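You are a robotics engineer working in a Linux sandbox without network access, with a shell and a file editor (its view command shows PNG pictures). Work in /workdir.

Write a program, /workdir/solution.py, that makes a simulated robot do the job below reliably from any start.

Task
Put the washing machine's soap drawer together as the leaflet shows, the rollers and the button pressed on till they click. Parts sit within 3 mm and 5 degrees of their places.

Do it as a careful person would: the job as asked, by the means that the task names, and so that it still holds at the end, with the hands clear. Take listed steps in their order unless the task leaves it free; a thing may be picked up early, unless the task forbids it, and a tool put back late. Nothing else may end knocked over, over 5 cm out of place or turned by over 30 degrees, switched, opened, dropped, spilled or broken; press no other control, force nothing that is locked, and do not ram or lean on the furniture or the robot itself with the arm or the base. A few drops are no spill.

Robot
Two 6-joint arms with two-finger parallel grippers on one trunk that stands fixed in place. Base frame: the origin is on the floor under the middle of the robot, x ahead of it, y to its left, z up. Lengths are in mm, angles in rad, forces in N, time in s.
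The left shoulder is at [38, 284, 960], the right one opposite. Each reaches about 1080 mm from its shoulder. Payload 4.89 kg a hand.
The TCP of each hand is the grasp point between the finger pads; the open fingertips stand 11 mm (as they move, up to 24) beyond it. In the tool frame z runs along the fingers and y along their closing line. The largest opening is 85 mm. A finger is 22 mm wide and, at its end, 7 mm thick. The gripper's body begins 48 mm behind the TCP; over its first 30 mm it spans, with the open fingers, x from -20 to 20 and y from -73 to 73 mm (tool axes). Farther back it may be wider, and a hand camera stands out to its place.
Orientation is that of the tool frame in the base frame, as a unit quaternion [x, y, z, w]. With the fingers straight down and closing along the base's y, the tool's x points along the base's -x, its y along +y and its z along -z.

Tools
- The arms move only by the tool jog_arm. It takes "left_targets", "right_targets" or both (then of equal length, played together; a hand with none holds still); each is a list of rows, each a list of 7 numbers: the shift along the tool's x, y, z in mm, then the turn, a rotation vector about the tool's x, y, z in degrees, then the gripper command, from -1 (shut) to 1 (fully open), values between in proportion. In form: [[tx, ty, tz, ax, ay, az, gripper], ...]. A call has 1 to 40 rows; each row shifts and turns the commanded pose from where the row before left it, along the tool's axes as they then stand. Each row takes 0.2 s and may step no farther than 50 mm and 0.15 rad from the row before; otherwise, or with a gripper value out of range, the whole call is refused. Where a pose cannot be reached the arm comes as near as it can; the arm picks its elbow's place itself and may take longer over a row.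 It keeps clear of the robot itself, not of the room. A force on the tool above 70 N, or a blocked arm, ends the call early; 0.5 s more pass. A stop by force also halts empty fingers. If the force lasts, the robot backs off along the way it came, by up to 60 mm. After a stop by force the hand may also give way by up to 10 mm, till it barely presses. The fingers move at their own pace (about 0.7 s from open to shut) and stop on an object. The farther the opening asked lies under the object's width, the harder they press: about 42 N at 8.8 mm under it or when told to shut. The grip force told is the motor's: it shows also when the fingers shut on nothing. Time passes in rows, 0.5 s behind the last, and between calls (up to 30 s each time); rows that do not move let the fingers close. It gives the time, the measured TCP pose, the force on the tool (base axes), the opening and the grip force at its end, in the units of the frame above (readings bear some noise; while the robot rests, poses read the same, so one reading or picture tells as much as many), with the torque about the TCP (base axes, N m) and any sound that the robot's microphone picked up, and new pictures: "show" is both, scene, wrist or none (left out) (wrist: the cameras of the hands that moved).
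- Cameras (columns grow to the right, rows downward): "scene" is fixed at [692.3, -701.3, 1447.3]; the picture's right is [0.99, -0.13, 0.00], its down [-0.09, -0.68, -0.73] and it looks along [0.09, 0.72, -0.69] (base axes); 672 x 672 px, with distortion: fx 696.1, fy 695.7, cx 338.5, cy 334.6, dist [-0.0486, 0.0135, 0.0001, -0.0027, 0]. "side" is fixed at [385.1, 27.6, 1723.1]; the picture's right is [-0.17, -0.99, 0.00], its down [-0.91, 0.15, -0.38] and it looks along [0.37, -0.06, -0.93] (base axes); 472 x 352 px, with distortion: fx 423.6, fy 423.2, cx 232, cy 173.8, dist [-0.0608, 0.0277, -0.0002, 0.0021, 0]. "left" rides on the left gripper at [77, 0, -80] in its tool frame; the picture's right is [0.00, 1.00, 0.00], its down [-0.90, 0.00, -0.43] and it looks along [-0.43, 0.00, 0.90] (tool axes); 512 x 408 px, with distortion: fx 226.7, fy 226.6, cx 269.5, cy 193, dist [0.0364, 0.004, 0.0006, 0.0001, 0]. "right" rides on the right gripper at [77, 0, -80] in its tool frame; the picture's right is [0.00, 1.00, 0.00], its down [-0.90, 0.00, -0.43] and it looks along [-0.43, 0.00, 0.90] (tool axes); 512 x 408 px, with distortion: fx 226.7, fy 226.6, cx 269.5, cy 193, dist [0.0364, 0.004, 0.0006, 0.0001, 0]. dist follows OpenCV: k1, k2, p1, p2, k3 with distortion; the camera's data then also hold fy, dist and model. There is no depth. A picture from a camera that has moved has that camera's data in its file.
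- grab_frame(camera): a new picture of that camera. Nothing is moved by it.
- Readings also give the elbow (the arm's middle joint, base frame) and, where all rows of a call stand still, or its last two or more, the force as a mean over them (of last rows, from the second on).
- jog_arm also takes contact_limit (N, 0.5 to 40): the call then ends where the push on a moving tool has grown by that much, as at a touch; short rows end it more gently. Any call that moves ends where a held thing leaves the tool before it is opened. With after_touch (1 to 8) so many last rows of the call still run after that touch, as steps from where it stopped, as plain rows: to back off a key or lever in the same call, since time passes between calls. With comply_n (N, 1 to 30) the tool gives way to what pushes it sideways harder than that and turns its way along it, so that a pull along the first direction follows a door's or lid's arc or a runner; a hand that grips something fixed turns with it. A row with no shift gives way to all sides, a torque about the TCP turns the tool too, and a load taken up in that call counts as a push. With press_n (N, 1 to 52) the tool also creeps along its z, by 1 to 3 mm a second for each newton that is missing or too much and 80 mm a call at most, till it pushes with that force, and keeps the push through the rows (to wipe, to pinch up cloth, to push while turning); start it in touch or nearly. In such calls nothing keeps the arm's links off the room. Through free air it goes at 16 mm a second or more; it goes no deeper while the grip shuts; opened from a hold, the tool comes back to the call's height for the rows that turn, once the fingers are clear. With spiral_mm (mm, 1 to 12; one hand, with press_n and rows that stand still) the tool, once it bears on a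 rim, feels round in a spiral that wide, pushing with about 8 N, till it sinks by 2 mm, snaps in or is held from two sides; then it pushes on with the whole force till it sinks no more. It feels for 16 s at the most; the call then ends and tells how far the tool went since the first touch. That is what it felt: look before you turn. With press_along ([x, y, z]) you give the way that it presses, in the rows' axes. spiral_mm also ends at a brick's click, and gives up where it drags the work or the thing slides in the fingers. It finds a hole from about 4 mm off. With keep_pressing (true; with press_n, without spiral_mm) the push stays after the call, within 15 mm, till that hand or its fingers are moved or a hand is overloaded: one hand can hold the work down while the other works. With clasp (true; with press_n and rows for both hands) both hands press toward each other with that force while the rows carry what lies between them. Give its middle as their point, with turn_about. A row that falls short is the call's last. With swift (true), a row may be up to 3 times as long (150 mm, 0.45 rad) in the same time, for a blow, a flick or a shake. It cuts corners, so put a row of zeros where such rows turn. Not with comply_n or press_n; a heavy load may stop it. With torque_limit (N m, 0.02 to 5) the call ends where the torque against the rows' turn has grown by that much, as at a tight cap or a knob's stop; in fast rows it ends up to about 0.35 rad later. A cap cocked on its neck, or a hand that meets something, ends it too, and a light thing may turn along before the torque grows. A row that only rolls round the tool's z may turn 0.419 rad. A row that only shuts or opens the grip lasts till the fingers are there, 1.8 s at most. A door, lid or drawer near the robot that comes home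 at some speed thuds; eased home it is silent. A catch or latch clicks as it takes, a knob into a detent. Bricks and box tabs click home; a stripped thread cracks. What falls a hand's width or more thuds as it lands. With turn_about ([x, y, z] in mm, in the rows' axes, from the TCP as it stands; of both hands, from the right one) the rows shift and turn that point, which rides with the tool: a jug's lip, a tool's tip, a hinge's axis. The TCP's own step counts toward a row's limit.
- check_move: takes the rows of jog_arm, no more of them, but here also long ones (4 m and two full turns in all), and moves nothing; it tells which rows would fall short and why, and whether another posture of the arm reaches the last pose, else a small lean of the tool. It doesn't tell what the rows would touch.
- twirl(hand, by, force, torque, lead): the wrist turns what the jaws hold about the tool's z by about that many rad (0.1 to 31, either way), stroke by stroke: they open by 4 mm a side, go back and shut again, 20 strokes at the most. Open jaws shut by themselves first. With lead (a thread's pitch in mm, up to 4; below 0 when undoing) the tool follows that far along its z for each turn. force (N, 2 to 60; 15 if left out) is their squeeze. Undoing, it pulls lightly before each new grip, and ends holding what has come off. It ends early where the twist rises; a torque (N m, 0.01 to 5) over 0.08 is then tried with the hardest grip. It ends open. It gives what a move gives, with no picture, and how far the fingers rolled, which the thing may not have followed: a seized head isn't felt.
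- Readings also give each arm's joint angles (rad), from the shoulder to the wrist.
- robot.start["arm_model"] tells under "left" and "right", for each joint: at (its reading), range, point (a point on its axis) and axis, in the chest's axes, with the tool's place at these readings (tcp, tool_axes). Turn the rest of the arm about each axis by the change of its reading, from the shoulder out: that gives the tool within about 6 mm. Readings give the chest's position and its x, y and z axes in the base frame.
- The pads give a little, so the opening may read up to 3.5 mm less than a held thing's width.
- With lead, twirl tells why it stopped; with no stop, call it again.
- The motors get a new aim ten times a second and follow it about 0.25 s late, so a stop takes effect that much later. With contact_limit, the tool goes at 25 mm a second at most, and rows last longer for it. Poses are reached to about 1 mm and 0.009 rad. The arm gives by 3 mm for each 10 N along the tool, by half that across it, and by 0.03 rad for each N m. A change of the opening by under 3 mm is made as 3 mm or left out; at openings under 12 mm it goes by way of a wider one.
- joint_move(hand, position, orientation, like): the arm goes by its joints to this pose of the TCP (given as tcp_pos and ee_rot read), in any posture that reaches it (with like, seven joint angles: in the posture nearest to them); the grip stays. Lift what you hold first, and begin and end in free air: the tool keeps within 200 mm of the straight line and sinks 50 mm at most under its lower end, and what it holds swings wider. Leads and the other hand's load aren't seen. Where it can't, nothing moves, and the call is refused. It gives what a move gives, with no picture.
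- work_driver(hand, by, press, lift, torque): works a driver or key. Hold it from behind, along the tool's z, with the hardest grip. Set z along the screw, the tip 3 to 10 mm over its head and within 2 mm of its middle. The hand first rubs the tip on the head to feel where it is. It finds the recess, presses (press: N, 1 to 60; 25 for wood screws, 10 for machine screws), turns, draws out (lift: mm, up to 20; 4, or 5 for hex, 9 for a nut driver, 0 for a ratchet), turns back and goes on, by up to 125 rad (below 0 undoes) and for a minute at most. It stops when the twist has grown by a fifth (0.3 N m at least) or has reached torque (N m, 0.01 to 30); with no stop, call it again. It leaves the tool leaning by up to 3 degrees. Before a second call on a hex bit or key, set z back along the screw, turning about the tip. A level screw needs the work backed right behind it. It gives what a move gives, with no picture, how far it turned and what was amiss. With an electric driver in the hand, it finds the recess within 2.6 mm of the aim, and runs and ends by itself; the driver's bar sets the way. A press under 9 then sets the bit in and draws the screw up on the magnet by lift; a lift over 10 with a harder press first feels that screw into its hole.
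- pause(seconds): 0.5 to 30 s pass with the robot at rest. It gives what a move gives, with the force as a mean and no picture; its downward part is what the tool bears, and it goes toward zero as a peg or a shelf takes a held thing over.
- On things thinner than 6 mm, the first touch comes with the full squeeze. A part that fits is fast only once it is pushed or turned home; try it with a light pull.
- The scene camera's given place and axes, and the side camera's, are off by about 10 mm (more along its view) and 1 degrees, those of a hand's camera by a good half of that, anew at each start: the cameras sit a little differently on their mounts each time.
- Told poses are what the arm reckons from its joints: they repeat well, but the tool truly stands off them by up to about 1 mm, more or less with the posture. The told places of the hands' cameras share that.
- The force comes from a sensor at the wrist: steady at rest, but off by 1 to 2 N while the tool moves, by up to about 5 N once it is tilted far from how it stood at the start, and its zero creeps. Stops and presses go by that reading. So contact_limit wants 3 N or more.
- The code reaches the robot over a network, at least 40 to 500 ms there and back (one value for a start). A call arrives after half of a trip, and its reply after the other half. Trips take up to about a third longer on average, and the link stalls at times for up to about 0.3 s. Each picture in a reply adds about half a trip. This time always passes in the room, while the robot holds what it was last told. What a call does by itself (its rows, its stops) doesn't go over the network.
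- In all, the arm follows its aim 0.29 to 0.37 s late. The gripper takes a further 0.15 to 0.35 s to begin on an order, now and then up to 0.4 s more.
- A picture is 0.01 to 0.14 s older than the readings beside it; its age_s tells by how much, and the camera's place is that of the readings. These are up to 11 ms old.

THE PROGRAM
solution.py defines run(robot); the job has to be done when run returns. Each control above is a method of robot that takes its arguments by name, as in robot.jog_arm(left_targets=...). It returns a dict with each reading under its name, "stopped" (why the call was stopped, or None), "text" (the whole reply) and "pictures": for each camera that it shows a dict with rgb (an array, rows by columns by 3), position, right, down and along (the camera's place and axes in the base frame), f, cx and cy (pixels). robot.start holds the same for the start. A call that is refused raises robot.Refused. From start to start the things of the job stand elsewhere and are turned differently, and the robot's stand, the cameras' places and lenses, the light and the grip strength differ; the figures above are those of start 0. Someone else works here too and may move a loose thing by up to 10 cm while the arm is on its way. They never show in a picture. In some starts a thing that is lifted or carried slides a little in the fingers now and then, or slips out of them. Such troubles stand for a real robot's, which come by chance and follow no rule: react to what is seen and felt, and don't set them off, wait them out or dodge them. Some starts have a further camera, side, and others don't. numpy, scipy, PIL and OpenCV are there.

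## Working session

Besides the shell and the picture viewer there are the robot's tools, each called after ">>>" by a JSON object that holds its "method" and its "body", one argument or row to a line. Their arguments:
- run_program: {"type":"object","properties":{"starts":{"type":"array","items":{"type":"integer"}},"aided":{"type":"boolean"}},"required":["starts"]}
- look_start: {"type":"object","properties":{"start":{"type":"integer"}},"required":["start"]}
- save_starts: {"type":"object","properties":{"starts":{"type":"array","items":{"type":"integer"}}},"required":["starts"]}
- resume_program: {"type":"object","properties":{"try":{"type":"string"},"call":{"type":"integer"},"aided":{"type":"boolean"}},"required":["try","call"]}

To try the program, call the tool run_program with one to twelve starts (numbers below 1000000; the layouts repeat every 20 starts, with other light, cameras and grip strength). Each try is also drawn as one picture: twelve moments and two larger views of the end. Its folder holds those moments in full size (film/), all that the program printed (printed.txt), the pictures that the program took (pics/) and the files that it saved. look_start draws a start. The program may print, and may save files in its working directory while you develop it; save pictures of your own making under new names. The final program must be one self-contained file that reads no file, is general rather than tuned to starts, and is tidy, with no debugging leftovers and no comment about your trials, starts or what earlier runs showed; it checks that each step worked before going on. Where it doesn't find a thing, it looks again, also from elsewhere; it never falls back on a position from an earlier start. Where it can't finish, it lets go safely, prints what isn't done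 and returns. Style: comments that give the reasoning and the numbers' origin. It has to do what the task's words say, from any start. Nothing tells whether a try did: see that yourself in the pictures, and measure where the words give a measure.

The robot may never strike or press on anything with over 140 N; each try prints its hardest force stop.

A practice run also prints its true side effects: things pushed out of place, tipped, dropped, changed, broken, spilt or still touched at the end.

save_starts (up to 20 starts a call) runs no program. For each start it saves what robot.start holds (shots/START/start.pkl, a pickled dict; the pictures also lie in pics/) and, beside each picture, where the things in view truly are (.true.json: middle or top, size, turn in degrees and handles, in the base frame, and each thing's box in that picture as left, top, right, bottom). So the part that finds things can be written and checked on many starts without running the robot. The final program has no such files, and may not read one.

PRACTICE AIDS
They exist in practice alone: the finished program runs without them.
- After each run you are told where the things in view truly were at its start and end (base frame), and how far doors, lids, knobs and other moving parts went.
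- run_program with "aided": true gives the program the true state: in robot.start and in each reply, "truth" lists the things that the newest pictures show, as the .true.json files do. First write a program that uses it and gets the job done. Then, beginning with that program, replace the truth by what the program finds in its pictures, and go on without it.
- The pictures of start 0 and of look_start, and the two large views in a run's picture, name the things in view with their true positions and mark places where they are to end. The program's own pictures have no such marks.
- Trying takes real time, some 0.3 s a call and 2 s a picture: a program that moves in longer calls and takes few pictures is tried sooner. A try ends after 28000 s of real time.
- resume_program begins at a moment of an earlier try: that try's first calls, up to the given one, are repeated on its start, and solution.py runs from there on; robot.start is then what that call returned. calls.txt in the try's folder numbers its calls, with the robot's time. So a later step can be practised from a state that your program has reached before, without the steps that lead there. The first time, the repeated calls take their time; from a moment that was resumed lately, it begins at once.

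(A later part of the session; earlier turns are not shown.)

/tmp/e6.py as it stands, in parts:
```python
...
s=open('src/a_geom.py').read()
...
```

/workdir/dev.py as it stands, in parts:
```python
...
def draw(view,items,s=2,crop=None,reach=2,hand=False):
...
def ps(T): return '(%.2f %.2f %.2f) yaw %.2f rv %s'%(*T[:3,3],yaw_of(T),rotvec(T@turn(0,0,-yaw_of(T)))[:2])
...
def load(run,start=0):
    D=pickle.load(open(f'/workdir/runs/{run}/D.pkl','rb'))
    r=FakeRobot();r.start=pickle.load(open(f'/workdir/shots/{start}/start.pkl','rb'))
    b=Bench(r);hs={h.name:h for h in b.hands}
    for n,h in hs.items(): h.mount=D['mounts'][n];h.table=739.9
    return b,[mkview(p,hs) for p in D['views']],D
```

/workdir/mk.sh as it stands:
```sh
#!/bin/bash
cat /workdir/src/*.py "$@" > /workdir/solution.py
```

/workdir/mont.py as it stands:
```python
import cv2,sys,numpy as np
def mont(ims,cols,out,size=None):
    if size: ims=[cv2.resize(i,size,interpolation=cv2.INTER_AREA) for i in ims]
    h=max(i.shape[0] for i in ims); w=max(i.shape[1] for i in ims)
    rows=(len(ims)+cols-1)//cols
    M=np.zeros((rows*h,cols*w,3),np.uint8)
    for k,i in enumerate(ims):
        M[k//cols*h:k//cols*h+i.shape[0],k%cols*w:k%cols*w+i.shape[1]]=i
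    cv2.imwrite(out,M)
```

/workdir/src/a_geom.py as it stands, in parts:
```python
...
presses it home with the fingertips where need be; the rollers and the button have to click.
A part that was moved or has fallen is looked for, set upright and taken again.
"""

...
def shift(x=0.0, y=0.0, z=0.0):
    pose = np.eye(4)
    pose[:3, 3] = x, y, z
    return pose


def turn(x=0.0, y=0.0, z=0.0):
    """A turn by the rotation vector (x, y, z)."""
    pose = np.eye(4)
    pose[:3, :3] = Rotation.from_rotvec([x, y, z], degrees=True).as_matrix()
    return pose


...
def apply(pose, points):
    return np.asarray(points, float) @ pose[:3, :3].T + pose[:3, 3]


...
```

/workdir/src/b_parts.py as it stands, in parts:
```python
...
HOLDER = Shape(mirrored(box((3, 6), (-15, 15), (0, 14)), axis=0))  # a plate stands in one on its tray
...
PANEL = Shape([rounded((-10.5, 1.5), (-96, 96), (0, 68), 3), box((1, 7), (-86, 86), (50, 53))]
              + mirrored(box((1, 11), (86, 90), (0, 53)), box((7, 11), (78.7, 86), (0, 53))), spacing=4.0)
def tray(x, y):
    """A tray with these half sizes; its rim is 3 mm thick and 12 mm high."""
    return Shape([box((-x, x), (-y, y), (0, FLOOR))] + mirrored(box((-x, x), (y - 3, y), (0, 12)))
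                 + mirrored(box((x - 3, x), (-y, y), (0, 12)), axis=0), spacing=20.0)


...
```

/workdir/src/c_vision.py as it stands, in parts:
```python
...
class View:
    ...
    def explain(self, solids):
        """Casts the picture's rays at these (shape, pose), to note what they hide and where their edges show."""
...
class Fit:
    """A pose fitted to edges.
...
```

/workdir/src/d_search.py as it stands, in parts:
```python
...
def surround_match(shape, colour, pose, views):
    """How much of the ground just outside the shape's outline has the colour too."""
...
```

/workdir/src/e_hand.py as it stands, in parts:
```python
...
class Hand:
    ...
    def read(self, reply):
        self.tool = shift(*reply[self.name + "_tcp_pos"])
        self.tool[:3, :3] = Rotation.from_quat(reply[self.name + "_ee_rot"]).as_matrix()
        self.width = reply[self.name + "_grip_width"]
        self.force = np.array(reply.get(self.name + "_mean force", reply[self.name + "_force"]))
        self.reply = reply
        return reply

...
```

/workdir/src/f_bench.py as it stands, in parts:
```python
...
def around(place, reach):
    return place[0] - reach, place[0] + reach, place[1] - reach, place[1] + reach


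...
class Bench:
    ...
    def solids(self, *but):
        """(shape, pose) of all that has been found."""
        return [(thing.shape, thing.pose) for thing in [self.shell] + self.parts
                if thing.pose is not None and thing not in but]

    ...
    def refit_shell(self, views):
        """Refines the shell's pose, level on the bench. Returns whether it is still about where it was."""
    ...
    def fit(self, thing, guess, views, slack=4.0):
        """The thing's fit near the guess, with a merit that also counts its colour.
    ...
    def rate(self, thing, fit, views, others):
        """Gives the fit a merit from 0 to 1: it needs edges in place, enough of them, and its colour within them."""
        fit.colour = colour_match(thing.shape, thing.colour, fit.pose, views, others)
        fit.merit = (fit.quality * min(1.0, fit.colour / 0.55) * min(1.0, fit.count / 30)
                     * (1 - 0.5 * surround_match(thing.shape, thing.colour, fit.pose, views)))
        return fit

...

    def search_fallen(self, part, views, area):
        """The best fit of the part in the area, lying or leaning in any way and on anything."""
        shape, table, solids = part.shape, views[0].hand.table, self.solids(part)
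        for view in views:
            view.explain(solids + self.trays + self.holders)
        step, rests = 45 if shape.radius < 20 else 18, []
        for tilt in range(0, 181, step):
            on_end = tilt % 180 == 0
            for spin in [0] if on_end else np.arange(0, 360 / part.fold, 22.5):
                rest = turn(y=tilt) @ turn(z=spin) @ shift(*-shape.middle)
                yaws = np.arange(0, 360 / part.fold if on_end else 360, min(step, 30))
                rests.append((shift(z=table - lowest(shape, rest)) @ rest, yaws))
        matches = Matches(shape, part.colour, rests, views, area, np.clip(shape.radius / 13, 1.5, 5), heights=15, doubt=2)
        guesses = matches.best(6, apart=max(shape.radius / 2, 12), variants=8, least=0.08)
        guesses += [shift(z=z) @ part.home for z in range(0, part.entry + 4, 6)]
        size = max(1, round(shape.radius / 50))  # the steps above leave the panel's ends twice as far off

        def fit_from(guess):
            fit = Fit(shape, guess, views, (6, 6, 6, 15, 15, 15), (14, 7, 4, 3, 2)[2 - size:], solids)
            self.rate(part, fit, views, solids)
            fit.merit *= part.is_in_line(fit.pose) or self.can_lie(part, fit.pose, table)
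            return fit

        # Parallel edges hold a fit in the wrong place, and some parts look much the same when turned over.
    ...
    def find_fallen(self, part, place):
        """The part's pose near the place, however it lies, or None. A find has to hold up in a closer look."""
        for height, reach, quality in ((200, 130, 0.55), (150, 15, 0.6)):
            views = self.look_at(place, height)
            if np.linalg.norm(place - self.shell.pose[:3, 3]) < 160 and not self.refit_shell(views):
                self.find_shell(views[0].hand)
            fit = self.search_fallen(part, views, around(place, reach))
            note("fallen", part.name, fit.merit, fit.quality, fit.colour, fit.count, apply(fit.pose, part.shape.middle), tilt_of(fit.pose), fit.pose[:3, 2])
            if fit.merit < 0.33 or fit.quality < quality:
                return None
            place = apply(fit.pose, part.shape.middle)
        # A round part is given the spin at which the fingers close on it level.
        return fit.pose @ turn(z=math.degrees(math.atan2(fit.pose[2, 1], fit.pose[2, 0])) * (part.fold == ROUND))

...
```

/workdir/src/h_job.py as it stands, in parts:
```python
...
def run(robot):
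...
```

View /workdir/runs/035_start4304/film.png

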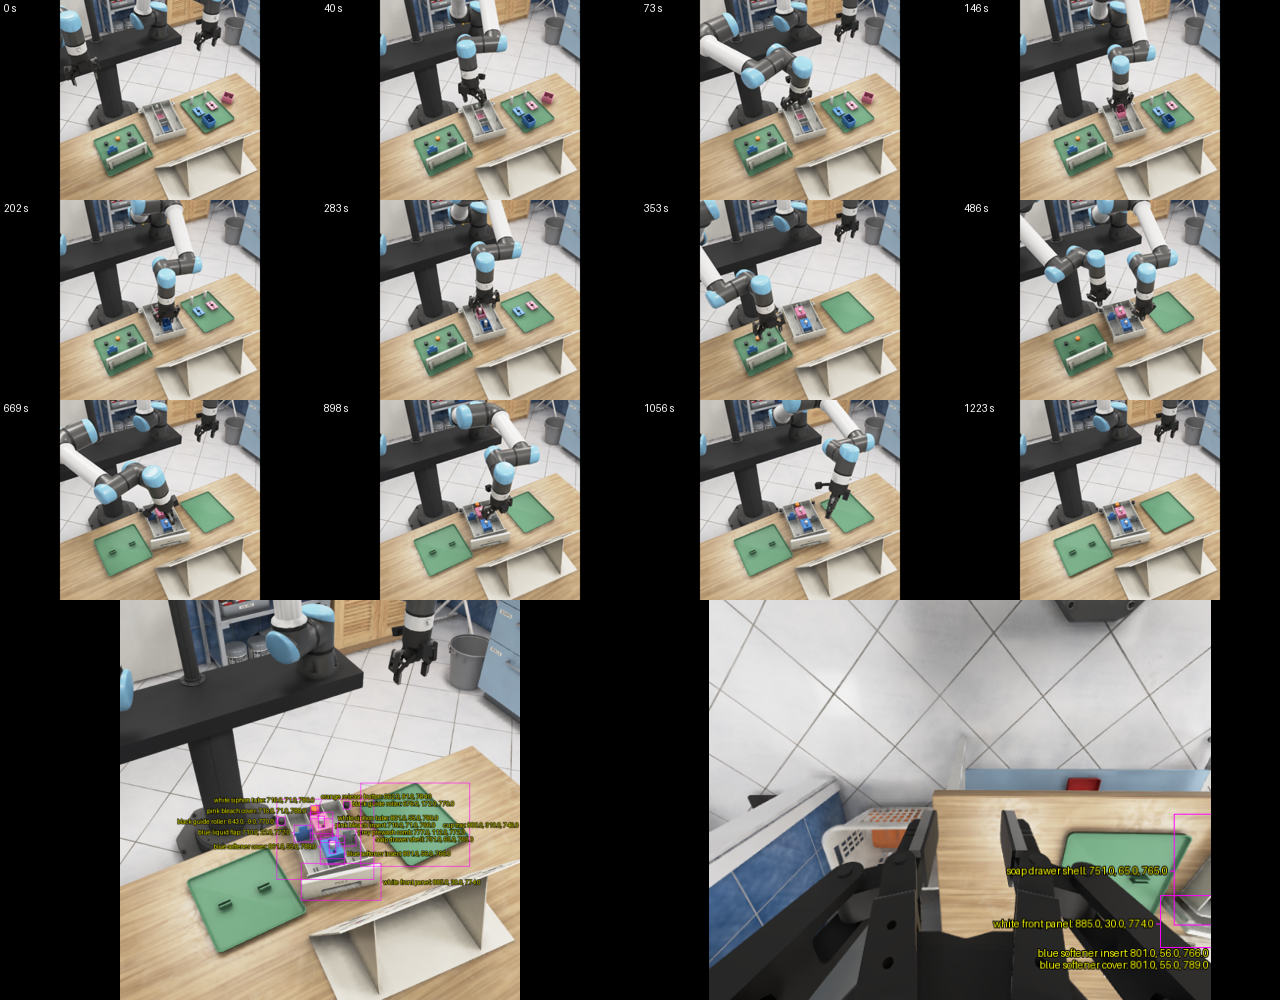

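```bash
cd /workdir && cat dev.py; cat rp.py; ls -la runs/035_start4304 runs/033_start4102 runs/038_start5011 runs/029_start6518 runs/026_start201; cat t27.py | head -40; cat src/c_vision.py
```

```text
import glob,pickle,sys,time,types
for f in sorted(glob.glob('/workdir/src/*.py')): exec(compile(open(f).read(),f,'exec'))
from mont import mont
np.set_printoptions(precision=2,suppress=True,linewidth=200)
class H:
    def __init__(s): s.mount=np.eye(4)
def mkview(p,hands):
    T=shift(*p['tcp']);T[:3,:3]=p['R'];return View(p,hands[p['hand']],T,p['w'])
def draw(view,items,s=2,crop=None,reach=2,hand=False):
    im=cv2.resize(view.rgb[:,:,::-1].clip(0,255).astype(np.uint8),None,fx=s,fy=s,interpolation=cv2.INTER_CUBIC)
    allp=[]
    for sh,pose in items:
        pts,ac,miss,h=measure_edges(sh,pose,view,reach,[o for o in items if o[1] is not pose])
        if not len(pts): continue
        for q,m,hh in zip(view.project(pts),miss,h):
            c=(0,255,0) if abs(m)<0.9 and hh>5 else (0,0,255);allp.append(q)
            cv2.circle(im,tuple(((q+0.5)*s-0.5).round().astype(int).tolist()),1,c,-1)
    if hand:
        sh=hand_shape(view.width)
        for q in view.project(apply(view.tool,sh.points[sh.edges_seen(apply(inv(view.tool),view.camera[:3,3]))])): cv2.circle(im,tuple(((q+0.5)*s-0.5).round().astype(int).tolist()),1,(0,255,255),-1)
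    if crop and allp:
        c=((np.min(allp,0)+np.max(allp,0))/2*s).astype(int);im=cv2.getRectSubPix(im,(crop,crop),(float(c[0]),float(c[1])))
    return np.ascontiguousarray(im[::-1,::-1])
def ps(T): return '(%.2f %.2f %.2f) yaw %.2f rv %s'%(*T[:3,3],yaw_of(T),rotvec(T@turn(0,0,-yaw_of(T)))[:2])
def note(*a): pass
class FakeRobot: pass
def load(run,start=0):
    D=pickle.load(open(f'/workdir/runs/{run}/D.pkl','rb'))
    r=FakeRobot();r.start=pickle.load(open(f'/workdir/shots/{start}/start.pkl','rb'))
    b=Bench(r);hs={h.name:h for h in b.hands}
    for n,h in hs.items(): h.mount=D['mounts'][n];h.table=739.9
    return b,[mkview(p,hs) for p in D['views']],D
from dev import *
import json,re,dev,os
def replay(run):
    """bench with mounts solved from the run's own calibration pictures; view(n) by picture number"""
    fr=FakeRobot();fr.start=pickle.load(open('/workdir/shots/0/start.pkl','rb'))
    b=Job(fr);hs={h.name:h for h in b.hands};off={}
    for n,h in hs.items(): off[n]=inv(View(fr.start['pictures'][n],h,h.tool,85).told)@h.tool
    F={int(f.split('/')[-1].split('_')[0]):f for f in glob.glob(f'/workdir/runs/{run}/pics/*.png') if not f.split('/')[-1].startswith('000')}
    def view(i,w=85):
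        p=json.load(open(F[i][:-3]+'json'));p['rgb']=cv2.imread(F[i])[:,:,::-1];n=F[i].split('_')[-1][:-4]
        told=View(p,hs[n],np.eye(4),w).told;return View(p,hs[n],told@off[n],w)
    order=sorted(F);c=f'/tmp/rp_{run}.pkl'
    if not os.path.exists(c):
        for h,k in zip(b.hands,(0,13)):
            it=iter(order[k+5:k+13]);h.look=lambda *a,**k:view(next(it))
            assert b.calibrate(h,[view(i) for i in order[k:k+5]])
        b.find_loose([view(i) for i in order[:5]+order[13:18]])
        pickle.dump(dict(m=[(h.mount,h.table) for h in b.hands],shell=b.shell.pose,parts=[p.pose for p in b.parts],trays=[(s.corners.max(0)[:2],p) for s,p in b.trays]),open(c,'wb'))
    D=pickle.load(open(c,'rb'))
    for h,(m,t) in zip(b.hands,D['m']): h.mount,h.table=m,t
    b.shell.pose=D['shell'];b.trays=[(tray(*c),p) for c,p in D['trays']]
    for p,q in zip(b.parts,D['parts']): p.pose=q
    b.holders=[(HOLDER,p.pose) for p in b.parts if p.shape is PLATE]
    return b,view
runs/026_start201:
total 1484
drwxr-xr-x   2 agent agent    4096 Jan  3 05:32 .
drwxr-xr-x 117 agent agent    4096 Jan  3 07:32 ..
-rw-r--r--   1 agent agent   21285 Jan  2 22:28 S.pkl
-rw-r--r--   1 agent agent   12822 Jan  1  1970 calls.txt
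-rw-r--r--   1 agent agent 1322774 Jan  1  1970 film.png
-rw-r--r--   1 agent agent   37147 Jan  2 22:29 log.txt
-rw-r--r--   1 agent agent     611 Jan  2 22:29 printed.txt
-rw-r--r--   1 agent agent  101853 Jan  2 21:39 solution.py

runs/029_start6518:
total 1404
drwxr-xr-x   2 agent agent    4096 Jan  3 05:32 .
drwxr-xr-x 117 agent agent    4096 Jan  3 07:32 ..
-rw-r--r--   1 agent agent   10405 Jan  1  1970 calls.txt
-rw-r--r--   1 agent agent 1311070 Jan  1  1970 film.png
-rw-r--r--   1 agent agent     430 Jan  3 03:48 printed.txt
-rw-r--r--   1 agent agent   97489 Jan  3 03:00 solution.py

runs/033_start4102:
total 19864
drwxr-xr-x   4 agent agent     4096 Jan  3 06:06 .
drwxr-xr-x 117 agent agent     4096 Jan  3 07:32 ..
-rw-r--r--   1 agent agent 18898823 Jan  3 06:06 D.pkl
-rw-r--r--   1 agent agent     7479 Jan  1  1970 calls.txt
drwxr-xr-x   2 agent agent     4096 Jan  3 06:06 film
-rw-r--r--   1 agent agent  1297811 Jan  1  1970 film.png
-rw-r--r--   1 agent agent     3860 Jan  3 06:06 log.txt
drwxr-xr-x   2 agent agent     4096 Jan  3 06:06 pics
-rw-r--r--   1 agent agent      152 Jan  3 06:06 printed.txt
-rw-r--r--   1 agent agent   109813 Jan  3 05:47 solution.py

runs/035_start4304:
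total 35188
drwxr-xr-x   4 agent agent     4096 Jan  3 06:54 .
drwxr-xr-x 117 agent agent     4096 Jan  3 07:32 ..
-rw-r--r--   1 agent agent 34645531 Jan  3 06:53 D.pkl
-rw-r--r--   1 agent agent     7760 Jan  1  1970 calls.txt
drwxr-xr-x   2 agent agent     4096 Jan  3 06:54 film
-rw-r--r--   1 agent agent  1238410 Jan  1  1970 film.png
-rw-r--r--   1 agent agent     3059 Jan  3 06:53 log.txt
drwxr-xr-x   2 agent agent     4096 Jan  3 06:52 pics
-rw-r--r--   1 agent agent      369 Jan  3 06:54 printed.txt
-rw-r--r--   1 agent agent   109813 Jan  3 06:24 solution.py

runs/038_start5011:
total 30912
drwxr-xr-x   4 agent agent     4096 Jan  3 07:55 .
drwxr-xr-x 117 agent agent     4096 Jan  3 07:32 ..
-rw-r--r--   1 agent agent 30239418 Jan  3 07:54 D.pkl
-rw-r--r--   1 agent agent     7959 Jan  1  1970 calls.txt
drwxr-xr-x   2 agent agent     4096 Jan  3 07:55 film
-rw-r--r--   1 agent agent  1262156 Jan  1  1970 film.png
-rw-r--r--   1 agent agent     5420 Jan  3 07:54 log.txt
drwxr-xr-x   2 agent agent     4096 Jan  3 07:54 pics
-rw-r--r--   1 agent agent      298 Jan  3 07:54 printed.txt
-rw-r--r--   1 agent agent   109813 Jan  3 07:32 solution.py
from rp import *
ims=[]
for run,a,c in (('029_start6518',365,371),('029_start6013',372,378)):
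    b,view=replay(run);p=b.parts[-1];print(ps(p.pose))
    v=view(a);f=b.fit(p,p.pose,[v]);print('before',f.quality,ps(f.pose));ims.append(draw(v,[(PANEL,f.pose)]))
    v=view(c,11);print('tool',v.tool[:3,3])
    g=shift(z=CLEAR-4)@f.pose
    fits=[Fit(PANEL,nudged(g,np.r_[0,0,dz,g[:3,0]*pt],apply(g,[0,0,58])),[v],(1,3,3,4,1,1)) for pt in range(-24,25,4) for dz in (0,-4,-8)]
    fits.sort(key=lambda f:-closeness(PANEL,f.pose,v))
    for f in fits[:3]: print('  held %.2f'%closeness(PANEL,f.pose,v),f.quality,ps(f.pose), 'low',lowest(PANEL,f.pose))
    ims.append(draw(v,[(PANEL,fits[0].pose)]))
mont(ims,2,'v/a.png')

# ---------------------------------------------------------------------------
# Seeing
# ---------------------------------------------------------------------------

def tip_of(width):
    """How far the fingertips stand beyond the TCP: they swing on 57 mm links, 11 (open) to 24."""
    return 24 - 57 + math.sqrt(57 ** 2 - (width / 2 - 6.3) ** 2)


def hand_solids(width):
    """The gripper at this opening, in the tool frame: tapered pads, knuckles and body."""
    inner, tip = width / 2, tip_of(width)
    pad = np.vstack([box((-11, 11), (inner, inner + 7), (tip,)), box((-11, 11), (inner, inner + 15), (tip - 38,))])
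    knuckle = np.vstack([box((-14, 14), (inner, inner + 22), (tip - 38,)),
                         box((-20, 20), (0.3 * inner + 4, 0.6 * inner + 48), (-62,))])
    return mirrored(pad, knuckle) + [box((-20, 20), (-0.3 * inner - 61, 0.3 * inner + 61), (-140, -55))]


# The camera and the wrist, in the tool frame.
ARM = Shape([box((50, 100), (-26, 26), (-112, -60)), lathe((45, -110), (60, -130), (60, -220), count=12)], spacing=5.0)
HAND_SHAPES = {}


def hand_shape(width):
    width = round(width)
    if width not in HAND_SHAPES:
        HAND_SHAPES[width] = Shape(hand_solids(width), spacing=3.0)
    return HAND_SHAPES[width]


class View:
    """A picture from a hand's camera. The hand's mount corrects the camera's told place."""

    def __init__(self, picture, hand, tool, width):
        self.rgb = picture["rgb"].astype(np.float32)
        self.focal = np.array([picture["f"], picture.get("fy", picture["f"])])
        self.centre = np.array([picture["cx"], picture["cy"]])
        self.dist = picture.get("dist", np.zeros(5))
        self.told = shift(*picture["position"])
        axes = np.c_[picture["right"], picture["down"], picture["along"]]
        self.told[:3, :3] = Rotation.from_matrix(axes).as_matrix()
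        self.hand, self.tool, self.width = hand, tool, width
        self.in_the_way = [(hand_shape(width), tool, 1.5)]  # (shape, pose, margin): the gripper and its load
        self.range = np.full(self.rgb.shape[:2], 3000, np.float32)  # for each pixel, how far off a known thing is
        self.explained = np.zeros(self.rgb.shape[:2], np.float32)  # 1 on the edges of known things

    @property
    def camera(self):
        return self.told @ self.hand.mount

    def project(self, points):
        local = apply(inv(self.camera), points)
        x, y = np.moveaxis(local[..., :2] / np.maximum(local[..., 2:], 1.0), -1, 0)
        k1, k2, p1, p2 = self.dist[:4]
        r2 = np.minimum(x * x + y * y, 9.0)
        scale = 1 + k1 * r2 + k2 * r2 * r2
        return np.stack([x * scale + 2 * p1 * x * y + p2 * (r2 + 2 * x * x),
                         y * scale + 2 * p2 * x * y + p1 * (r2 + 2 * y * y)], -1) * self.focal + self.centre

    def sample(self, pixels, image=None):
        pixels = np.clip(pixels, -9, 9999).astype(np.float32)
        return cv2.remap(self.rgb if image is None else image, pixels[..., 0], pixels[..., 1],
                         cv2.INTER_LINEAR, borderMode=cv2.BORDER_REPLICATE)

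    def shows(self, points, others=()):
        """Which points lie in the picture, behind neither the gripper nor one of the (shape, pose)."""
        pixels = self.project(points)
        seen = ((pixels > 4) & (pixels < np.array(self.rgb.shape[1::-1]) - 5)).all(1)
        eye = self.camera[:3, 3]
        for shape, pose, grow in self.in_the_way + [(*other, -0.15) for other in others]:
            into = inv(pose)
            seen[seen] = ~shape.hides(apply(into, eye), apply(into, points[seen]), grow)
        return seen

    def explain(self, solids):
        """Casts the picture's rays at these (shape, pose), to note what they hide and where their edges show."""
        pixels = np.indices(self.range.shape[::-1], np.float32).T
        lens = np.c_[np.diag(np.r_[self.focal, 1])[:, :2], np.r_[self.centre, 1]]
        rays = cv2.undistortPoints(pixels.reshape(-1, 1, 2), lens, np.array(self.dist))[:, 0]
        rays = unit(np.c_[rays, np.ones(len(rays))]) @ self.camera[:3, :3].T
        ranges, normals = np.full(len(rays), 3000.0), np.zeros_like(rays)
        for shape, pose in solids:
            eye, local = apply(inv(pose), self.camera[:3, 3]), rays @ pose[:3, :3]
            near = np.flatnonzero(np.linalg.norm(np.cross(local, shape.middle - eye), axis=1) < shape.radius)
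            for planes in shape.planes:
                slope = local[near] @ planes[:, :3].T + 1e-9
                crossing = -(planes[:, :3] @ eye + planes[:, 3]) / slope
                enters = np.where(slope < 0, crossing, 0)
                hit = enters.max(1) < np.minimum(np.where(slope > 0, crossing, np.inf).min(1), ranges[near])
                ranges[near[hit]] = enters[hit].max(1)
                normals[near[hit]] = planes[enters[hit].argmax(1), :3] @ pose[:3, :3].T
        self.range = ranges.reshape(self.range.shape).astype(np.float32)
        bends = cv2.morphologyEx(normals.reshape(self.rgb.shape), cv2.MORPH_GRADIENT, np.ones((3, 3))).max(2) > 0.6
        steps = np.abs(cv2.Laplacian(self.range, -1)) > 4
        cross = cv2.getStructuringElement(cv2.MORPH_CROSS, (3, 3))
        self.explained = cv2.dilate((bends | steps).astype(np.float32), cross)


def measure_edges(shape, pose, view, reach, others=()):
    """Looks across each visible edge point, reach pixels either way, for the step in colour.

    Returns the points, the directions across them in the picture, how far off each step lies
    and its height.
    """
    eye = apply(inv(pose), view.camera[:3, 3])
    chosen = shape.edges_seen(eye)
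    chosen = chosen[view.shows(apply(pose, shape.points[chosen]), others)]
    columns, rows = view.project(apply(pose, shape.points[chosen])).round().astype(int).T
    chosen = chosen[view.explained[rows, columns] == 0]  # another thing's edge proves nothing about this one
    if not len(chosen):
        return np.zeros((0, 3)), np.zeros((0, 2)), np.zeros(0), np.zeros(0)
    local, tangents = shape.points[chosen], shape.tangents[chosen]
    points = apply(pose, local)
    pixels = view.project(points)
    lengthwise = unit(view.project(apply(pose, local + 0.1 * tangents)) - pixels)
    across = lengthwise[:, ::-1] * [1, -1]

    # The light comes from above, so an upward face is brighter than the wall or gap beside it.
    # That tells apart the two sides of a thin wall, which lie only a few pixels from each other.
    first, second, up = shape.first[chosen], shape.second[chosen], pose[2, :3]
    swap = (second @ up > first @ up)[:, None]
    upper, lower = np.where(swap, second, first), np.where(swap, first, second)
    inward = upper * (upper * lower).sum(1, keepdims=True) - lower
    bright_side = np.sign(((view.project(apply(pose, local + 0.1 * inward)) - pixels) * across).sum(1))
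    over_wall = (unit(eye - local) * lower).sum(1) > 0.1
    over_self = shape.hides(eye, local + 60 * unit(local - eye) - 0.6 * unit(inward))
    bright_side *= (upper @ up > 0.9) & ~shape.is_mark[chosen] & ~shape.is_smooth[chosen] & (over_wall | over_self)

    offsets = np.arange(-reach - 1.5, reach + 1.6, 0.5)
    line = pixels[:, None] + offsets[:, None] * across[:, None]
    profile = sum(view.sample(line + k * lengthwise[:, None]) for k in (-1, 0, 1)) / 3
    slope = (profile[:, 4:] - profile[:, :-4] + 2 * (profile[:, 3:-1] - profile[:, 1:-3])) / 4
    offsets = offsets[2:-2]
    height = np.linalg.norm(slope, axis=2)
    height[slope.sum(2) * bright_side[:, None] < 0] = 0
    before, middle, after = height[:, :-2], height[:, 1:-1], height[:, 2:]
    merit = np.where((middle >= before) & (middle > after), np.sqrt(middle), 0) / (1 + (offsets[1:-1] / reach) ** 2)
    rows, best = np.arange(len(merit)), merit.argmax(1)
    before, middle, after = before[rows, best], middle[rows, best], after[rows, best]
    fraction = 0.5 * (after - before) / np.maximum(2 * middle - before - after, 1e-6)
    return points, across, offsets[1:-1][best] + 0.5 * np.clip(fraction, -1, 1), middle * (merit[rows, best] > 0)


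class Fit:
    """A pose fitted to edges.

    sigma gives how far the pose may stray from the guess: in mm along, then in degrees about,
    the given axes. quality is the share of the visible edge points that were found in place.
    """

    def __init__(self, shape, guess, views, sigma, reaches=(5, 3, 2), others=(), axes=np.eye(3)):
        spin = np.kron(np.eye(2), axes)
        stiffness = spin @ np.diag(1 / np.square(sigma)) @ spin.T
        self.pose, self.quality, self.count = guess, 0.0, 0
        for reach in np.repeat(reaches, 2):
            pivot = apply(self.pose, shape.middle)
            slopes, misses, heights = [], [], []
            for view in views:
                points, across, miss, height = measure_edges(shape, self.pose, view, reach, others)
                moves = np.stack([view.project(points + 0.1 * axis) - view.project(points) for axis in np.eye(3)], 1)
                per_mm = (moves * across[:, None]).sum(2) / 0.1
                slopes.append(np.c_[per_mm, np.radians(np.cross(points - pivot, per_mm))])
                misses.append(miss)
                heights.append(height)
            slopes, misses, heights = np.vstack(slopes), np.concatenate(misses), np.concatenate(heights)
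            if len(misses) < 10:
                self.quality, self.count = 0.0, 0
                return
            strayed = step_between(guess, self.pose, shape.middle)
            step = np.zeros(6)
            for _ in range(4):
                # Neighbouring points err alike, so each counts as if it were a pixel off.
                left = misses - slopes @ step
                weights = np.clip((heights - 2) / 12, 0, 1) / (1 + (left / (0.25 * reach)) ** 2)
                step = np.linalg.solve(slopes.T @ (slopes * weights[:, None]) + stiffness,
                                       slopes.T @ (weights * misses) - stiffness @ strayed)
            self.pose = nudged(self.pose, step, pivot)
            self.count = len(misses)
            self.quality = float(np.mean((np.abs(misses - slopes @ step) < 0.9) & (heights > 5)))
```

```bash
cd /workdir && cat > t31.py <<'E'
from dev import *
import dev,re
def setup(run):
    b,V,D=load(run);S=pickle.load(open('/workdir/runs/028_%s/S.pkl'%run[4:],'rb'));s=[s for s in S.values() if s['tag']=='panel'][0]
    for h,d in zip(b.hands,s['hands']): h.table=d['table']
    b.shell.pose=s['shell'];b.trays=[(tray(*c),p) for c,p in s['trays']];b.holders=[(HOLDER,p) for p in s['holders']]
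    for p,(pose,f) in zip(b.parts,s['parts']): p.pose,p.fitted=pose,f
    b.parts[-1].pose=None;b.parts[-1].astray=True
    return b,V,D
if __name__=='__main__':
    b,V,D=setup('035_start4304');p=b.parts[-1];solids=b.solids(p)
    true=shift(885,30,774)@turn(z=166)@shift(*-PANEL.middle)
    ims=[]
    for ns in ((3,4,5,6),(7,8,9,10)):
        vs=[V[i] for i in ns];b.refit_shell(vs);solids=b.solids(p)
        for v in vs: v.explain(solids+b.trays+b.holders)
        f=Fit(PANEL,true,vs,(6,6,6,15,15,15),(14,7,4,3,2),solids);b.rate(p,f,vs,solids)
        print('true',f.merit,f.quality,f.colour,f.count,surround_match(PANEL,'white',f.pose,vs),ps(f.pose))
        ims+=[draw(v,[(PANEL,f.pose)],s=1) for v in vs]
    f=b.search_fallen(p,vs,around([885,30],15));print('found',f.merit,f.quality,f.colour,f.count,surround_match(PANEL,'white',f.pose,vs),ps(f.pose))
    ims+=[draw(v,[(PANEL,f.pose)],s=1) for v in vs]
    mont(ims,4,'v/a.png')
E
python3 t31.py
```

```text
true 0.6091680176092816 0.8364779874213837 0.8182439208030701 954 0.5434930105281838 (885.00 29.41 739.17) yaw 166.17 rv [0.11 0.22]
true 0.6111974118951231 0.8017148981779206 0.782905101776123 933 0.47527490561992025 (884.99 29.46 739.47) yaw 166.15 rv [0.15 0.19]
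found 0.5290040408309206 0.6582914572864321 0.9986395835876465 796 0.39279688358239395 (885.42 27.86 802.52) yaw -15.84 rv [ 40.59 151.67]
```

View /workdir/v/a.png

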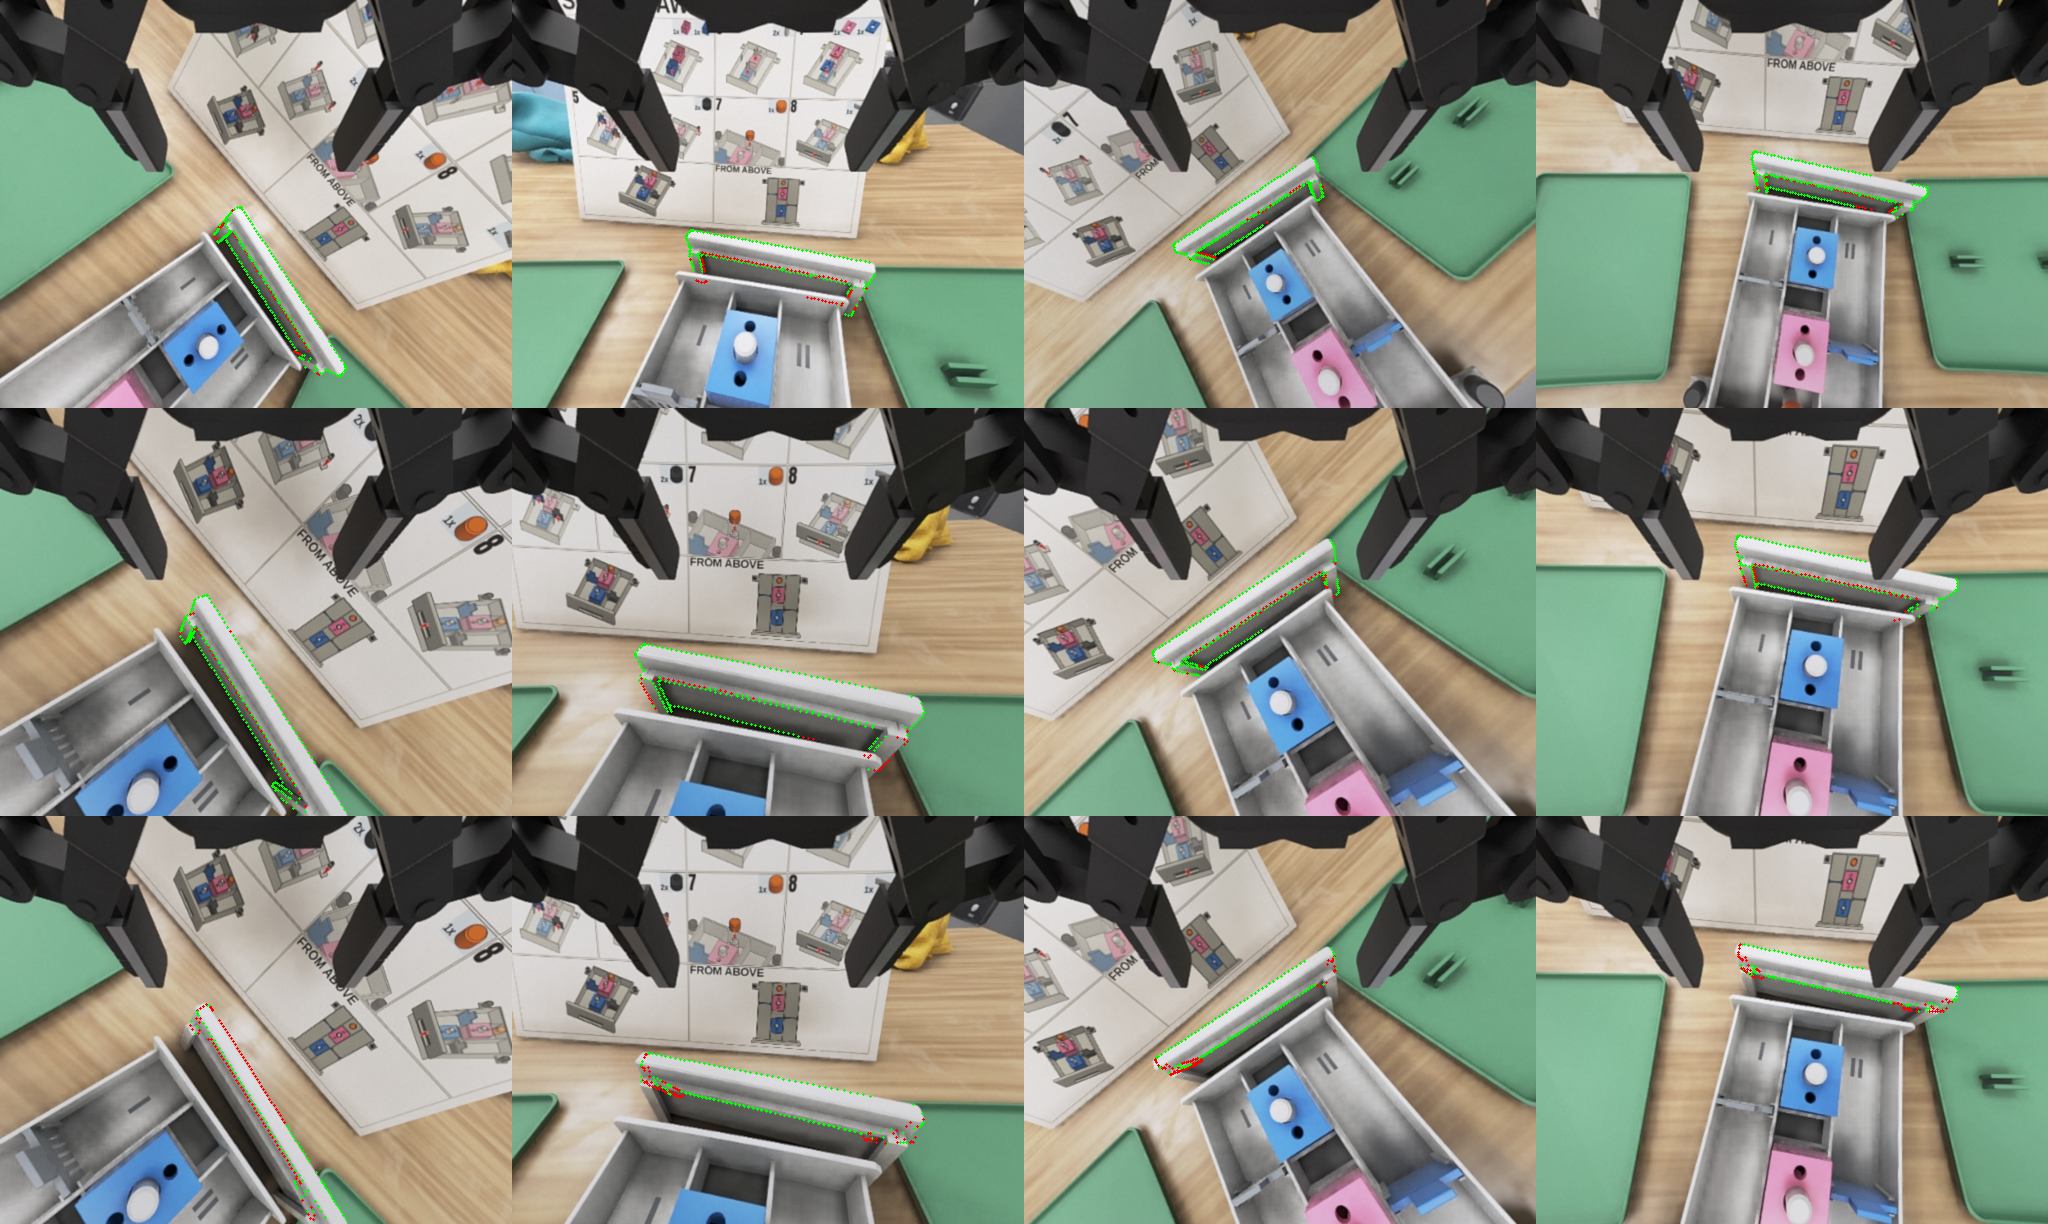

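```bash
cd /workdir && cat ed.py && PYTHONPATH=. python3 - <<'E'
import re
f='src/f_bench.py';s=open(f).read()
def sub(a,b):
    global s
    assert s.count(a)==1,(a,s.count(a));s=s.replace(a,b)
sub('''    def search_fallen(self, part, views, area):
        """The best fit of the part in the area, lying or leaning in any way and on anything."""''',
'''    def search_fallen(self, part, views, area, hints=()):
        """The best fit of the part in the area, lying or leaning in any way and on anything. hints are poses to try."""''')
sub('''        guesses += [shift(z=z) @ part.home for z in range(0, part.entry + 4, 6)]
''','''        guesses += [*hints, *(shift(z=z) @ part.home for z in range(0, part.entry + 4, 6))]
''')
sub('''        for height, reach, quality in ((200, 130, 0.55), (150, 15, 0.6)):
''','''        hints = []
        for height, reach, quality in ((200, 130, 0.55), (150, 15, 0.6)):
''')
sub('self.search_fallen(part, views, around(place, reach))','self.search_fallen(part, views, around(place, reach), hints)')
sub('''            place = apply(fit.pose, part.shape.middle)
        # A round''','''            place, hints = apply(fit.pose, part.shape.middle), [fit.pose]
        # A round''')
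open(f,'w').write(s)
f='src/a_geom.py';s=open(f).read()
sub('''A part that was moved or has fallen is looked for, set upright and taken again.
''','''A part that was moved or has fallen is looked for, set upright (the panel by passing it from
hand to hand) and taken again.
''')
open(f,'w').write(s)
E
./mk.sh dbg.py exp12.py; sed -n 1,141p src/d_search.py
```

```text
def sub(path, old, new, count=1):
    s=open(path).read()
    assert s.count(old)==count, (path, old, s.count(old))
    open(path,'w').write(s.replace(old,new))
def between(path, start, end, new):
    s=open(path).read()
    assert s.count(start)==1, (start, s.count(start))
    a=s.index(start); b=s.index(end,a) if end else len(s)
    open(path,'w').write(s[:a]+new+s[b:])

def ramp(values, low, high):
    return np.clip((values - low) / (high - low), 0, 1)


def closeness(shape, pose, view):
    """From 0 to 1, how near the shape's edges lie to steps in colour. It is steadier than a fit's quality."""
    _, _, misses, heights = measure_edges(shape, pose, view, 3)
    return float(np.mean(np.exp(-(misses / 1.6) ** 2) * ramp(heights, 3, 9))) if len(misses) else 0.0


def colour_share(rgb, colour):
    """From 0 to 1, how well pixels suit a colour. The bands are wide, as light and cameras vary."""
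    hsv = cv2.cvtColor(rgb.reshape(-1, 1, 3) / np.float32(255), cv2.COLOR_RGB2HSV).reshape(rgb.shape)
    hue, saturation, value = np.moveaxis(hsv, -1, 0)
    # Overexposure cuts off the strongest channel, which shifts the hue and washes out a pale colour.
    glare = ramp(value, 0.94, 0.99)

    def near(middle, width):
        return ramp(np.abs((hue - middle + 180) % 360 - 180) - 20 * glare, width + 10, width)

    if colour == "blue":
        return near(212, 18) * ramp(saturation, 0.18, 0.32)
    if colour == "pink":
        return near(332, 22) * ramp(saturation * (1 + 2 * glare), 0.06, 0.16)
    if colour == "orange":
        return near(30, 18) * ramp(saturation, 0.35, 0.6) * ramp(value, 0.2, 0.4)
    if colour == "green":
        return near(135, 30) * ramp(saturation, 0.1, 0.22)
    if colour == "black":
        return ramp(value, 0.62, 0.42) * ramp(saturation * value, 0.14, 0.08)
    if colour == "grey":
        return ramp(saturation, 0.32, 0.2) * ramp(value, 0.1, 0.2) * ramp(value, 0.95, 0.8)
    dull_tray = near(135, 30) * ramp(saturation, 0.18, 0.28)
    return ramp(saturation * value, 0.22, 0.13) * ramp(saturation, 0.4, 0.28) * ramp(value, 0.25, 0.45) * (1 - dull_tray)


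DIRECTIONS = 8


def evidence(views, colour, xs, ys, z, doubt=0.2):
    """The views laid onto the plane at height z: a map for each edge direction, and one of colour.

    Only what really lies at that height falls on the same spot from every viewpoint. doubt counts
    like so many blank views, and thereby against spots that few views show.
    """
    grid = np.stack(np.broadcast_arrays(xs[None, :], ys[:, None], z), -1)
    total = np.zeros((DIRECTIONS + 1, *grid.shape[:2]), np.float32)
    seen_by = np.full(grid.shape[:2], doubt, np.float32)
    for view in views:
        coarse = grid[::3, ::3]
        seen = view.shows(coarse.reshape(-1, 3)).reshape(coarse.shape[:2]).astype(np.float32)
        if not seen.any():
            continue
        pixels = view.project(grid)
        seen = cv2.resize(seen, grid.shape[1::-1])
        seen *= np.linalg.norm(grid - view.camera[:3, 3], axis=2) < view.sample(pixels, view.range) + 3
        flat = view.sample(pixels, cv2.GaussianBlur(view.rgb, (0, 0), 0.6))
        dx, dy = cv2.Sobel(flat, -1, 1, 0) / 4, cv2.Sobel(flat, -1, 0, 1) / 4
        xx, yy, xy = (dx * dx).sum(2), (dy * dy).sum(2), (dx * dy).sum(2)
        strength = ramp(np.sqrt(xx + yy), 8, 45) / (xx + yy + 1e-6) * (1 - view.sample(pixels, view.explained))
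        for k in range(DIRECTIONS):
            double = 2 * np.pi * k / DIRECTIONS
            agreement = np.maximum((yy - xx) * math.cos(double) - 2 * xy * math.sin(double), 0)
            total[k] += seen * cv2.GaussianBlur(strength * agreement ** 2 / (xx + yy + 1e-6), (3, 3), 0.6)
        total[-1] += seen * colour_share(flat, colour)
        seen_by += seen
    return total / seen_by


def template(shape, rest):
    """The shape as seen from above, lying as in rest: points, their weights, and the edge points' directions."""
    eye = apply(inv(rest), apply(rest, shape.middle) + 600 * UP)
    chosen = shape.edges_seen(eye)
    chosen = chosen[np.abs(shape.tangents[chosen] @ rest[2, :3]) < 0.8]
    chosen = chosen[::max(1, len(chosen) // 90)]
    edges, tangents = apply(rest, shape.points[chosen]), shape.tangents[chosen] @ rest[:3, :3].T
    skin = apply(rest, shape.skin_seen(eye))
    skin = skin[::max(1, len(skin) // 20)]
    # The colour should stop at the outline, so it counts against a match a little way outside.
    corners, outward = apply(rest, shape.corners), ring(1, 0, count=16)
    outside = corners[(corners @ outward.T).argmax(0)] + 9 * outward
    outside[:, 2] = corners[:, 2].max()
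    weights = [np.full(len(group), share / len(group))
               for group, share in ((edges, 0.65), (skin, 0.35), (outside, -0.35))]
    return np.vstack([edges, skin, outside]), np.concatenate(weights), np.arctan2(tangents[:, 1], tangents[:, 0])


class Matches:
    """How well a shape matches the views at each place of a grid over the area (x0, x1, y0, y1).

    rests are ways to lie on the bench, each with the yaws to try; they are also tried at so many
    heights, 4 mm apart.
    """

    def __init__(self, shape, colour, rests, views, area, cell, heights=1, doubt=0.2):
        templates = [template(shape, rest) for rest, _ in rests]
        everything = np.vstack([points for points, _, _ in templates])
        margin = int(np.hypot(*everything[:, :2].T).max() / cell) + 2
        xs = np.arange(area[0] - margin * cell, area[1] + (margin + 1) * cell, cell)
        ys = np.arange(area[2] - margin * cell, area[3] + (margin + 1) * cell, cell)
        rows, columns = len(ys) - 2 * margin, len(xs) - 2 * margin
        top = everything[:, 2].max()
        levels = np.unique(np.round((everything[:, 2, None] - top) / 4) + np.arange(heights))
        maps = np.stack([evidence(views, colour, xs, ys, top + 4 * level, doubt) for level in levels], 1)
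        self.cell, self.corner = cell, np.array([xs[margin], ys[margin]])
        self.poses, self.scores, self.levels = [], [], []
        for (rest, yaws), (points, weights, angles) in zip(rests, templates):
            layers = np.searchsorted(levels, np.round((points[:, 2] - top) / 4))
            for yaw in yaws:
                cells = np.round(apply(turn(z=yaw), points)[:, :2] / cell).astype(int) + margin
                channels = np.full(len(points), -1)
                channels[:len(angles)] = np.round((angles / np.pi + yaw / 180) * DIRECTIONS) % DIRECTIONS
                score = np.zeros((heights, rows, columns), np.float32)
                for (column, row), layer, channel, weight in zip(cells, layers, channels, weights.astype(np.float32)):
                    score += weight * maps[channel, layer:layer + heights, row:row + rows, column:column + columns]
                self.poses.append(turn(z=yaw) @ rest)
                self.scores.append(score.max(0))
                self.levels.append(score.argmax(0).astype(np.uint8))

    def best(self, count, taken=(), apart=12.0, variants=1, least=0.15):
        """So many variants at each of the count best places, off the ground that the (shape, pose) in taken stand on."""
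        best = np.max(self.scores, 0)
        for shape, pose in taken:
            outline = (apply(pose, shape.corners)[:, :2] - self.corner) / self.cell
            outline = cv2.convexHull(outline.round().astype(np.int32))
            cv2.polylines(cv2.fillConvexPoly(best, outline, 0), [outline], True, 0, int(14 / self.cell))
        found = []
        while len(found) < count * variants and best.max() > least:
            cells = np.argwhere(best > 0)
            peak = np.unravel_index(best.argmax(), best.shape)
            rows, columns = cells[np.linalg.norm(cells - peak, axis=1) < apart / self.cell].T
            scores = np.array([score[rows, columns] for score in self.scores])
            for k in np.argsort(-scores.max(1))[:variants]:
                row, column = rows[scores[k].argmax()], columns[scores[k].argmax()]
                x, y = self.corner + self.cell * np.array([column, row])
                found.append(shift(x, y, 4.0 * self.levels[k][row, column]) @ self.poses[k])
            best[rows, columns] = 0
        return found
```

>>> {"method": "resume_program", "body": {
  "try": "028_start4304",
  "call": 328,
  "aided": true
}}

```text
start 4304: the program ran to its end; ended at 905 s after 91 calls; force stops 0; side effects: none; picture: runs/039_start4304/film.png
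truly, at the start (base frame, mm): soap drawer shell middle [749.0, 64.0, 765.0], turned 80.0 degrees; blue softener insert middle [874.0, 265.0, 766.0], turned -90.0 degrees; white siphon tube middle [716.0, 265.0, 774.0], turned -90.0 degrees; blue softener cover middle [786.0, 265.0, 750.0], turned -90.0 degrees; pink bleach insert middle [789.0, 463.0, 762.0], turned 123.0 degrees; white siphon tube middle [716.0, 355.0, 774.0], turned -90.0 degrees; pink bleach cover middle [786.0, 355.0, 750.0], turned -90.0 degrees; blue liquid flap middle [800.0, -230.0, 772.0], turned -90.0 degrees; grey prewash comb middle [800.0, -130.0, 772.0], turned -90.0 degrees; white front panel middle [869.0, -180.0, 778.0], turned -90.0 degrees; black guide roller middle [740.0, -120.0, 751.0], turned -90.0 degrees; black guide roller middle [740.0, -240.0, 751.0], turned -90.0 degrees; orange release button middle [740.0, -180.0, 752.0], turned -90.0 degrees; cup tray middle [800.0, 310.0, 746.0], turned -90.0 degrees; panel tray middle [800.0, -180.0, 749.0], turned -90.0 degrees
truly, at the end (base frame, mm): soap drawer shell middle [751.0, 65.0, 765.0], turned 80.0 degrees; blue softener insert middle [801.0, 56.0, 766.0], turned -100.0 degrees; white siphon tube middle [716.0, 71.0, 780.0], turned -114.0 degrees; blue softener cover middle [801.0, 55.0, 789.0], turned -100.0 degrees; pink bleach insert middle [716.0, 71.0, 766.0], turned 80.0 degrees; white siphon tube middle [800.0, 55.0, 780.0], turned -100.0 degrees; pink bleach cover middle [716.0, 71.0, 788.0], turned -100.0 degrees; blue liquid flap middle [710.0, 22.0, 772.0], turned -100.0 degrees; grey prewash comb middle [777.0, 112.0, 772.0], turned -101.0 degrees; white front panel middle [863.0, 45.0, 774.0],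 turned 80.0 degrees; black guide roller middle [643.0, -9.0, 770.0], turned -25.0 degrees; black guide roller middle [676.0, 172.0, 770.0], turned -9.0 degrees; orange release button middle [662.0, 81.0, 784.0], turned -115.0 degrees; cup tray middle [800.0, 310.0, 746.0], turned -90.0 degrees
[(np.float64(1.267798850717376), '028_start4304', 328), (np.float64(167.68367837113883), '028_start4607', 325)]
panel: dropped on purpose
real 448 True
```

>>> {"method": "resume_program", "body": {
  "try": "028_start4506",
  "call": 333,
  "aided": true
}}

```text
start 4506: the program ran to its end; ended at 967 s after 70 calls; force stops 0; side effects: none; picture: runs/040_start4506/film.png
truly, at the start (base frame, mm): soap drawer shell middle [767.0, 37.0, 765.0], turned -89.0 degrees; blue softener insert middle [824.0, 215.0, 766.0], turned -90.0 degrees; white siphon tube middle [666.0, 215.0, 774.0], turned -90.0 degrees; blue softener cover middle [736.0, 215.0, 750.0], turned -90.0 degrees; pink bleach insert middle [747.0, 417.0, 762.0], turned 156.0 degrees; white siphon tube middle [666.0, 305.0, 774.0], turned -90.0 degrees; pink bleach cover middle [736.0, 305.0, 750.0], turned -90.0 degrees; blue liquid flap middle [777.0, -275.0, 772.0], turned -85.0 degrees; grey prewash comb middle [768.0, -176.0, 772.0], turned -85.0 degrees; white front panel middle [841.0, -220.0, 778.0], turned -85.0 degrees; black guide roller middle [707.0, -171.0, 751.0], turned -85.0 degrees; black guide roller middle [718.0, -291.0, 751.0], turned -85.0 degrees; orange release button middle [713.0, -231.0, 752.0], turned -85.0 degrees; cup tray middle [750.0, 260.0, 746.0], turned -90.0 degrees; panel tray middle [772.0, -226.0, 749.0], turned -85.0 degrees
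truly, at the end (base frame, mm): soap drawer shell middle [768.0, 39.0, 765.0], turned -89.0 degrees; blue softener insert middle [719.0, 37.0, 766.0], turned -89.0 degrees; white siphon tube middle [719.0, 37.0, 780.0], turned -91.0 degrees; blue softener cover middle [719.0, 36.0, 788.0], turned -89.0 degrees; pink bleach insert middle [805.0, 39.0, 766.0], turned 91.0 degrees; white siphon tube middle [805.0, 39.0, 780.0], turned -102.0 degrees; pink bleach cover middle [805.0, 39.0, 788.0], turned -89.0 degrees; blue liquid flap middle [799.0, 90.0, 772.0], turned -89.0 degrees; grey prewash comb middle [751.0, -12.0, 772.0], turned -89.0 degrees; white front panel middle [655.0, 36.0, 774.0], turned -89.0 degrees; black guide roller middle [859.0, 133.0, 770.0], turned 51.0 degrees; black guide roller middle [863.0, -51.0, 770.0], turned 6.0 degrees; orange release button middle [858.0, 41.0, 784.0], turned -41.0 degrees; cup tray middle [750.0, 260.0, 746.0], turned -90.0 degrees; panel tray middle [772.0, -225.0, 749.0], turned -85.0 degrees
[(np.float64(1.4906436094743336), '028_start4506', 333), (np.float64(21.2495070108641), '028_start4203', 316)]
panel: dropped on purpose
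real 338 True
```

```bash
cd /workdir && python3 final.py && cp solution.py sol_041.py && rm -rf src_041 && cp -r src src_041 && grep -nE "open\(|pickle|truth|note|import " solution.py; grep -niE "\b(start [0-9]|trial|earlier run|tried on)\b" solution.py
```

```text
1988 lines; longest 122 False
never read {'_', 'run'}
[]
12:import collections
13:import itertools
14:import math
16:import cv2
17:import numpy as np
18:from scipy.optimize import least_squares
19:from scipy.spatial import ConvexHull
20:from scipy.spatial.transform import Rotation
421:        """Casts the picture's rays at these (shape, pose), to note what they hide and where their edges show."""
```

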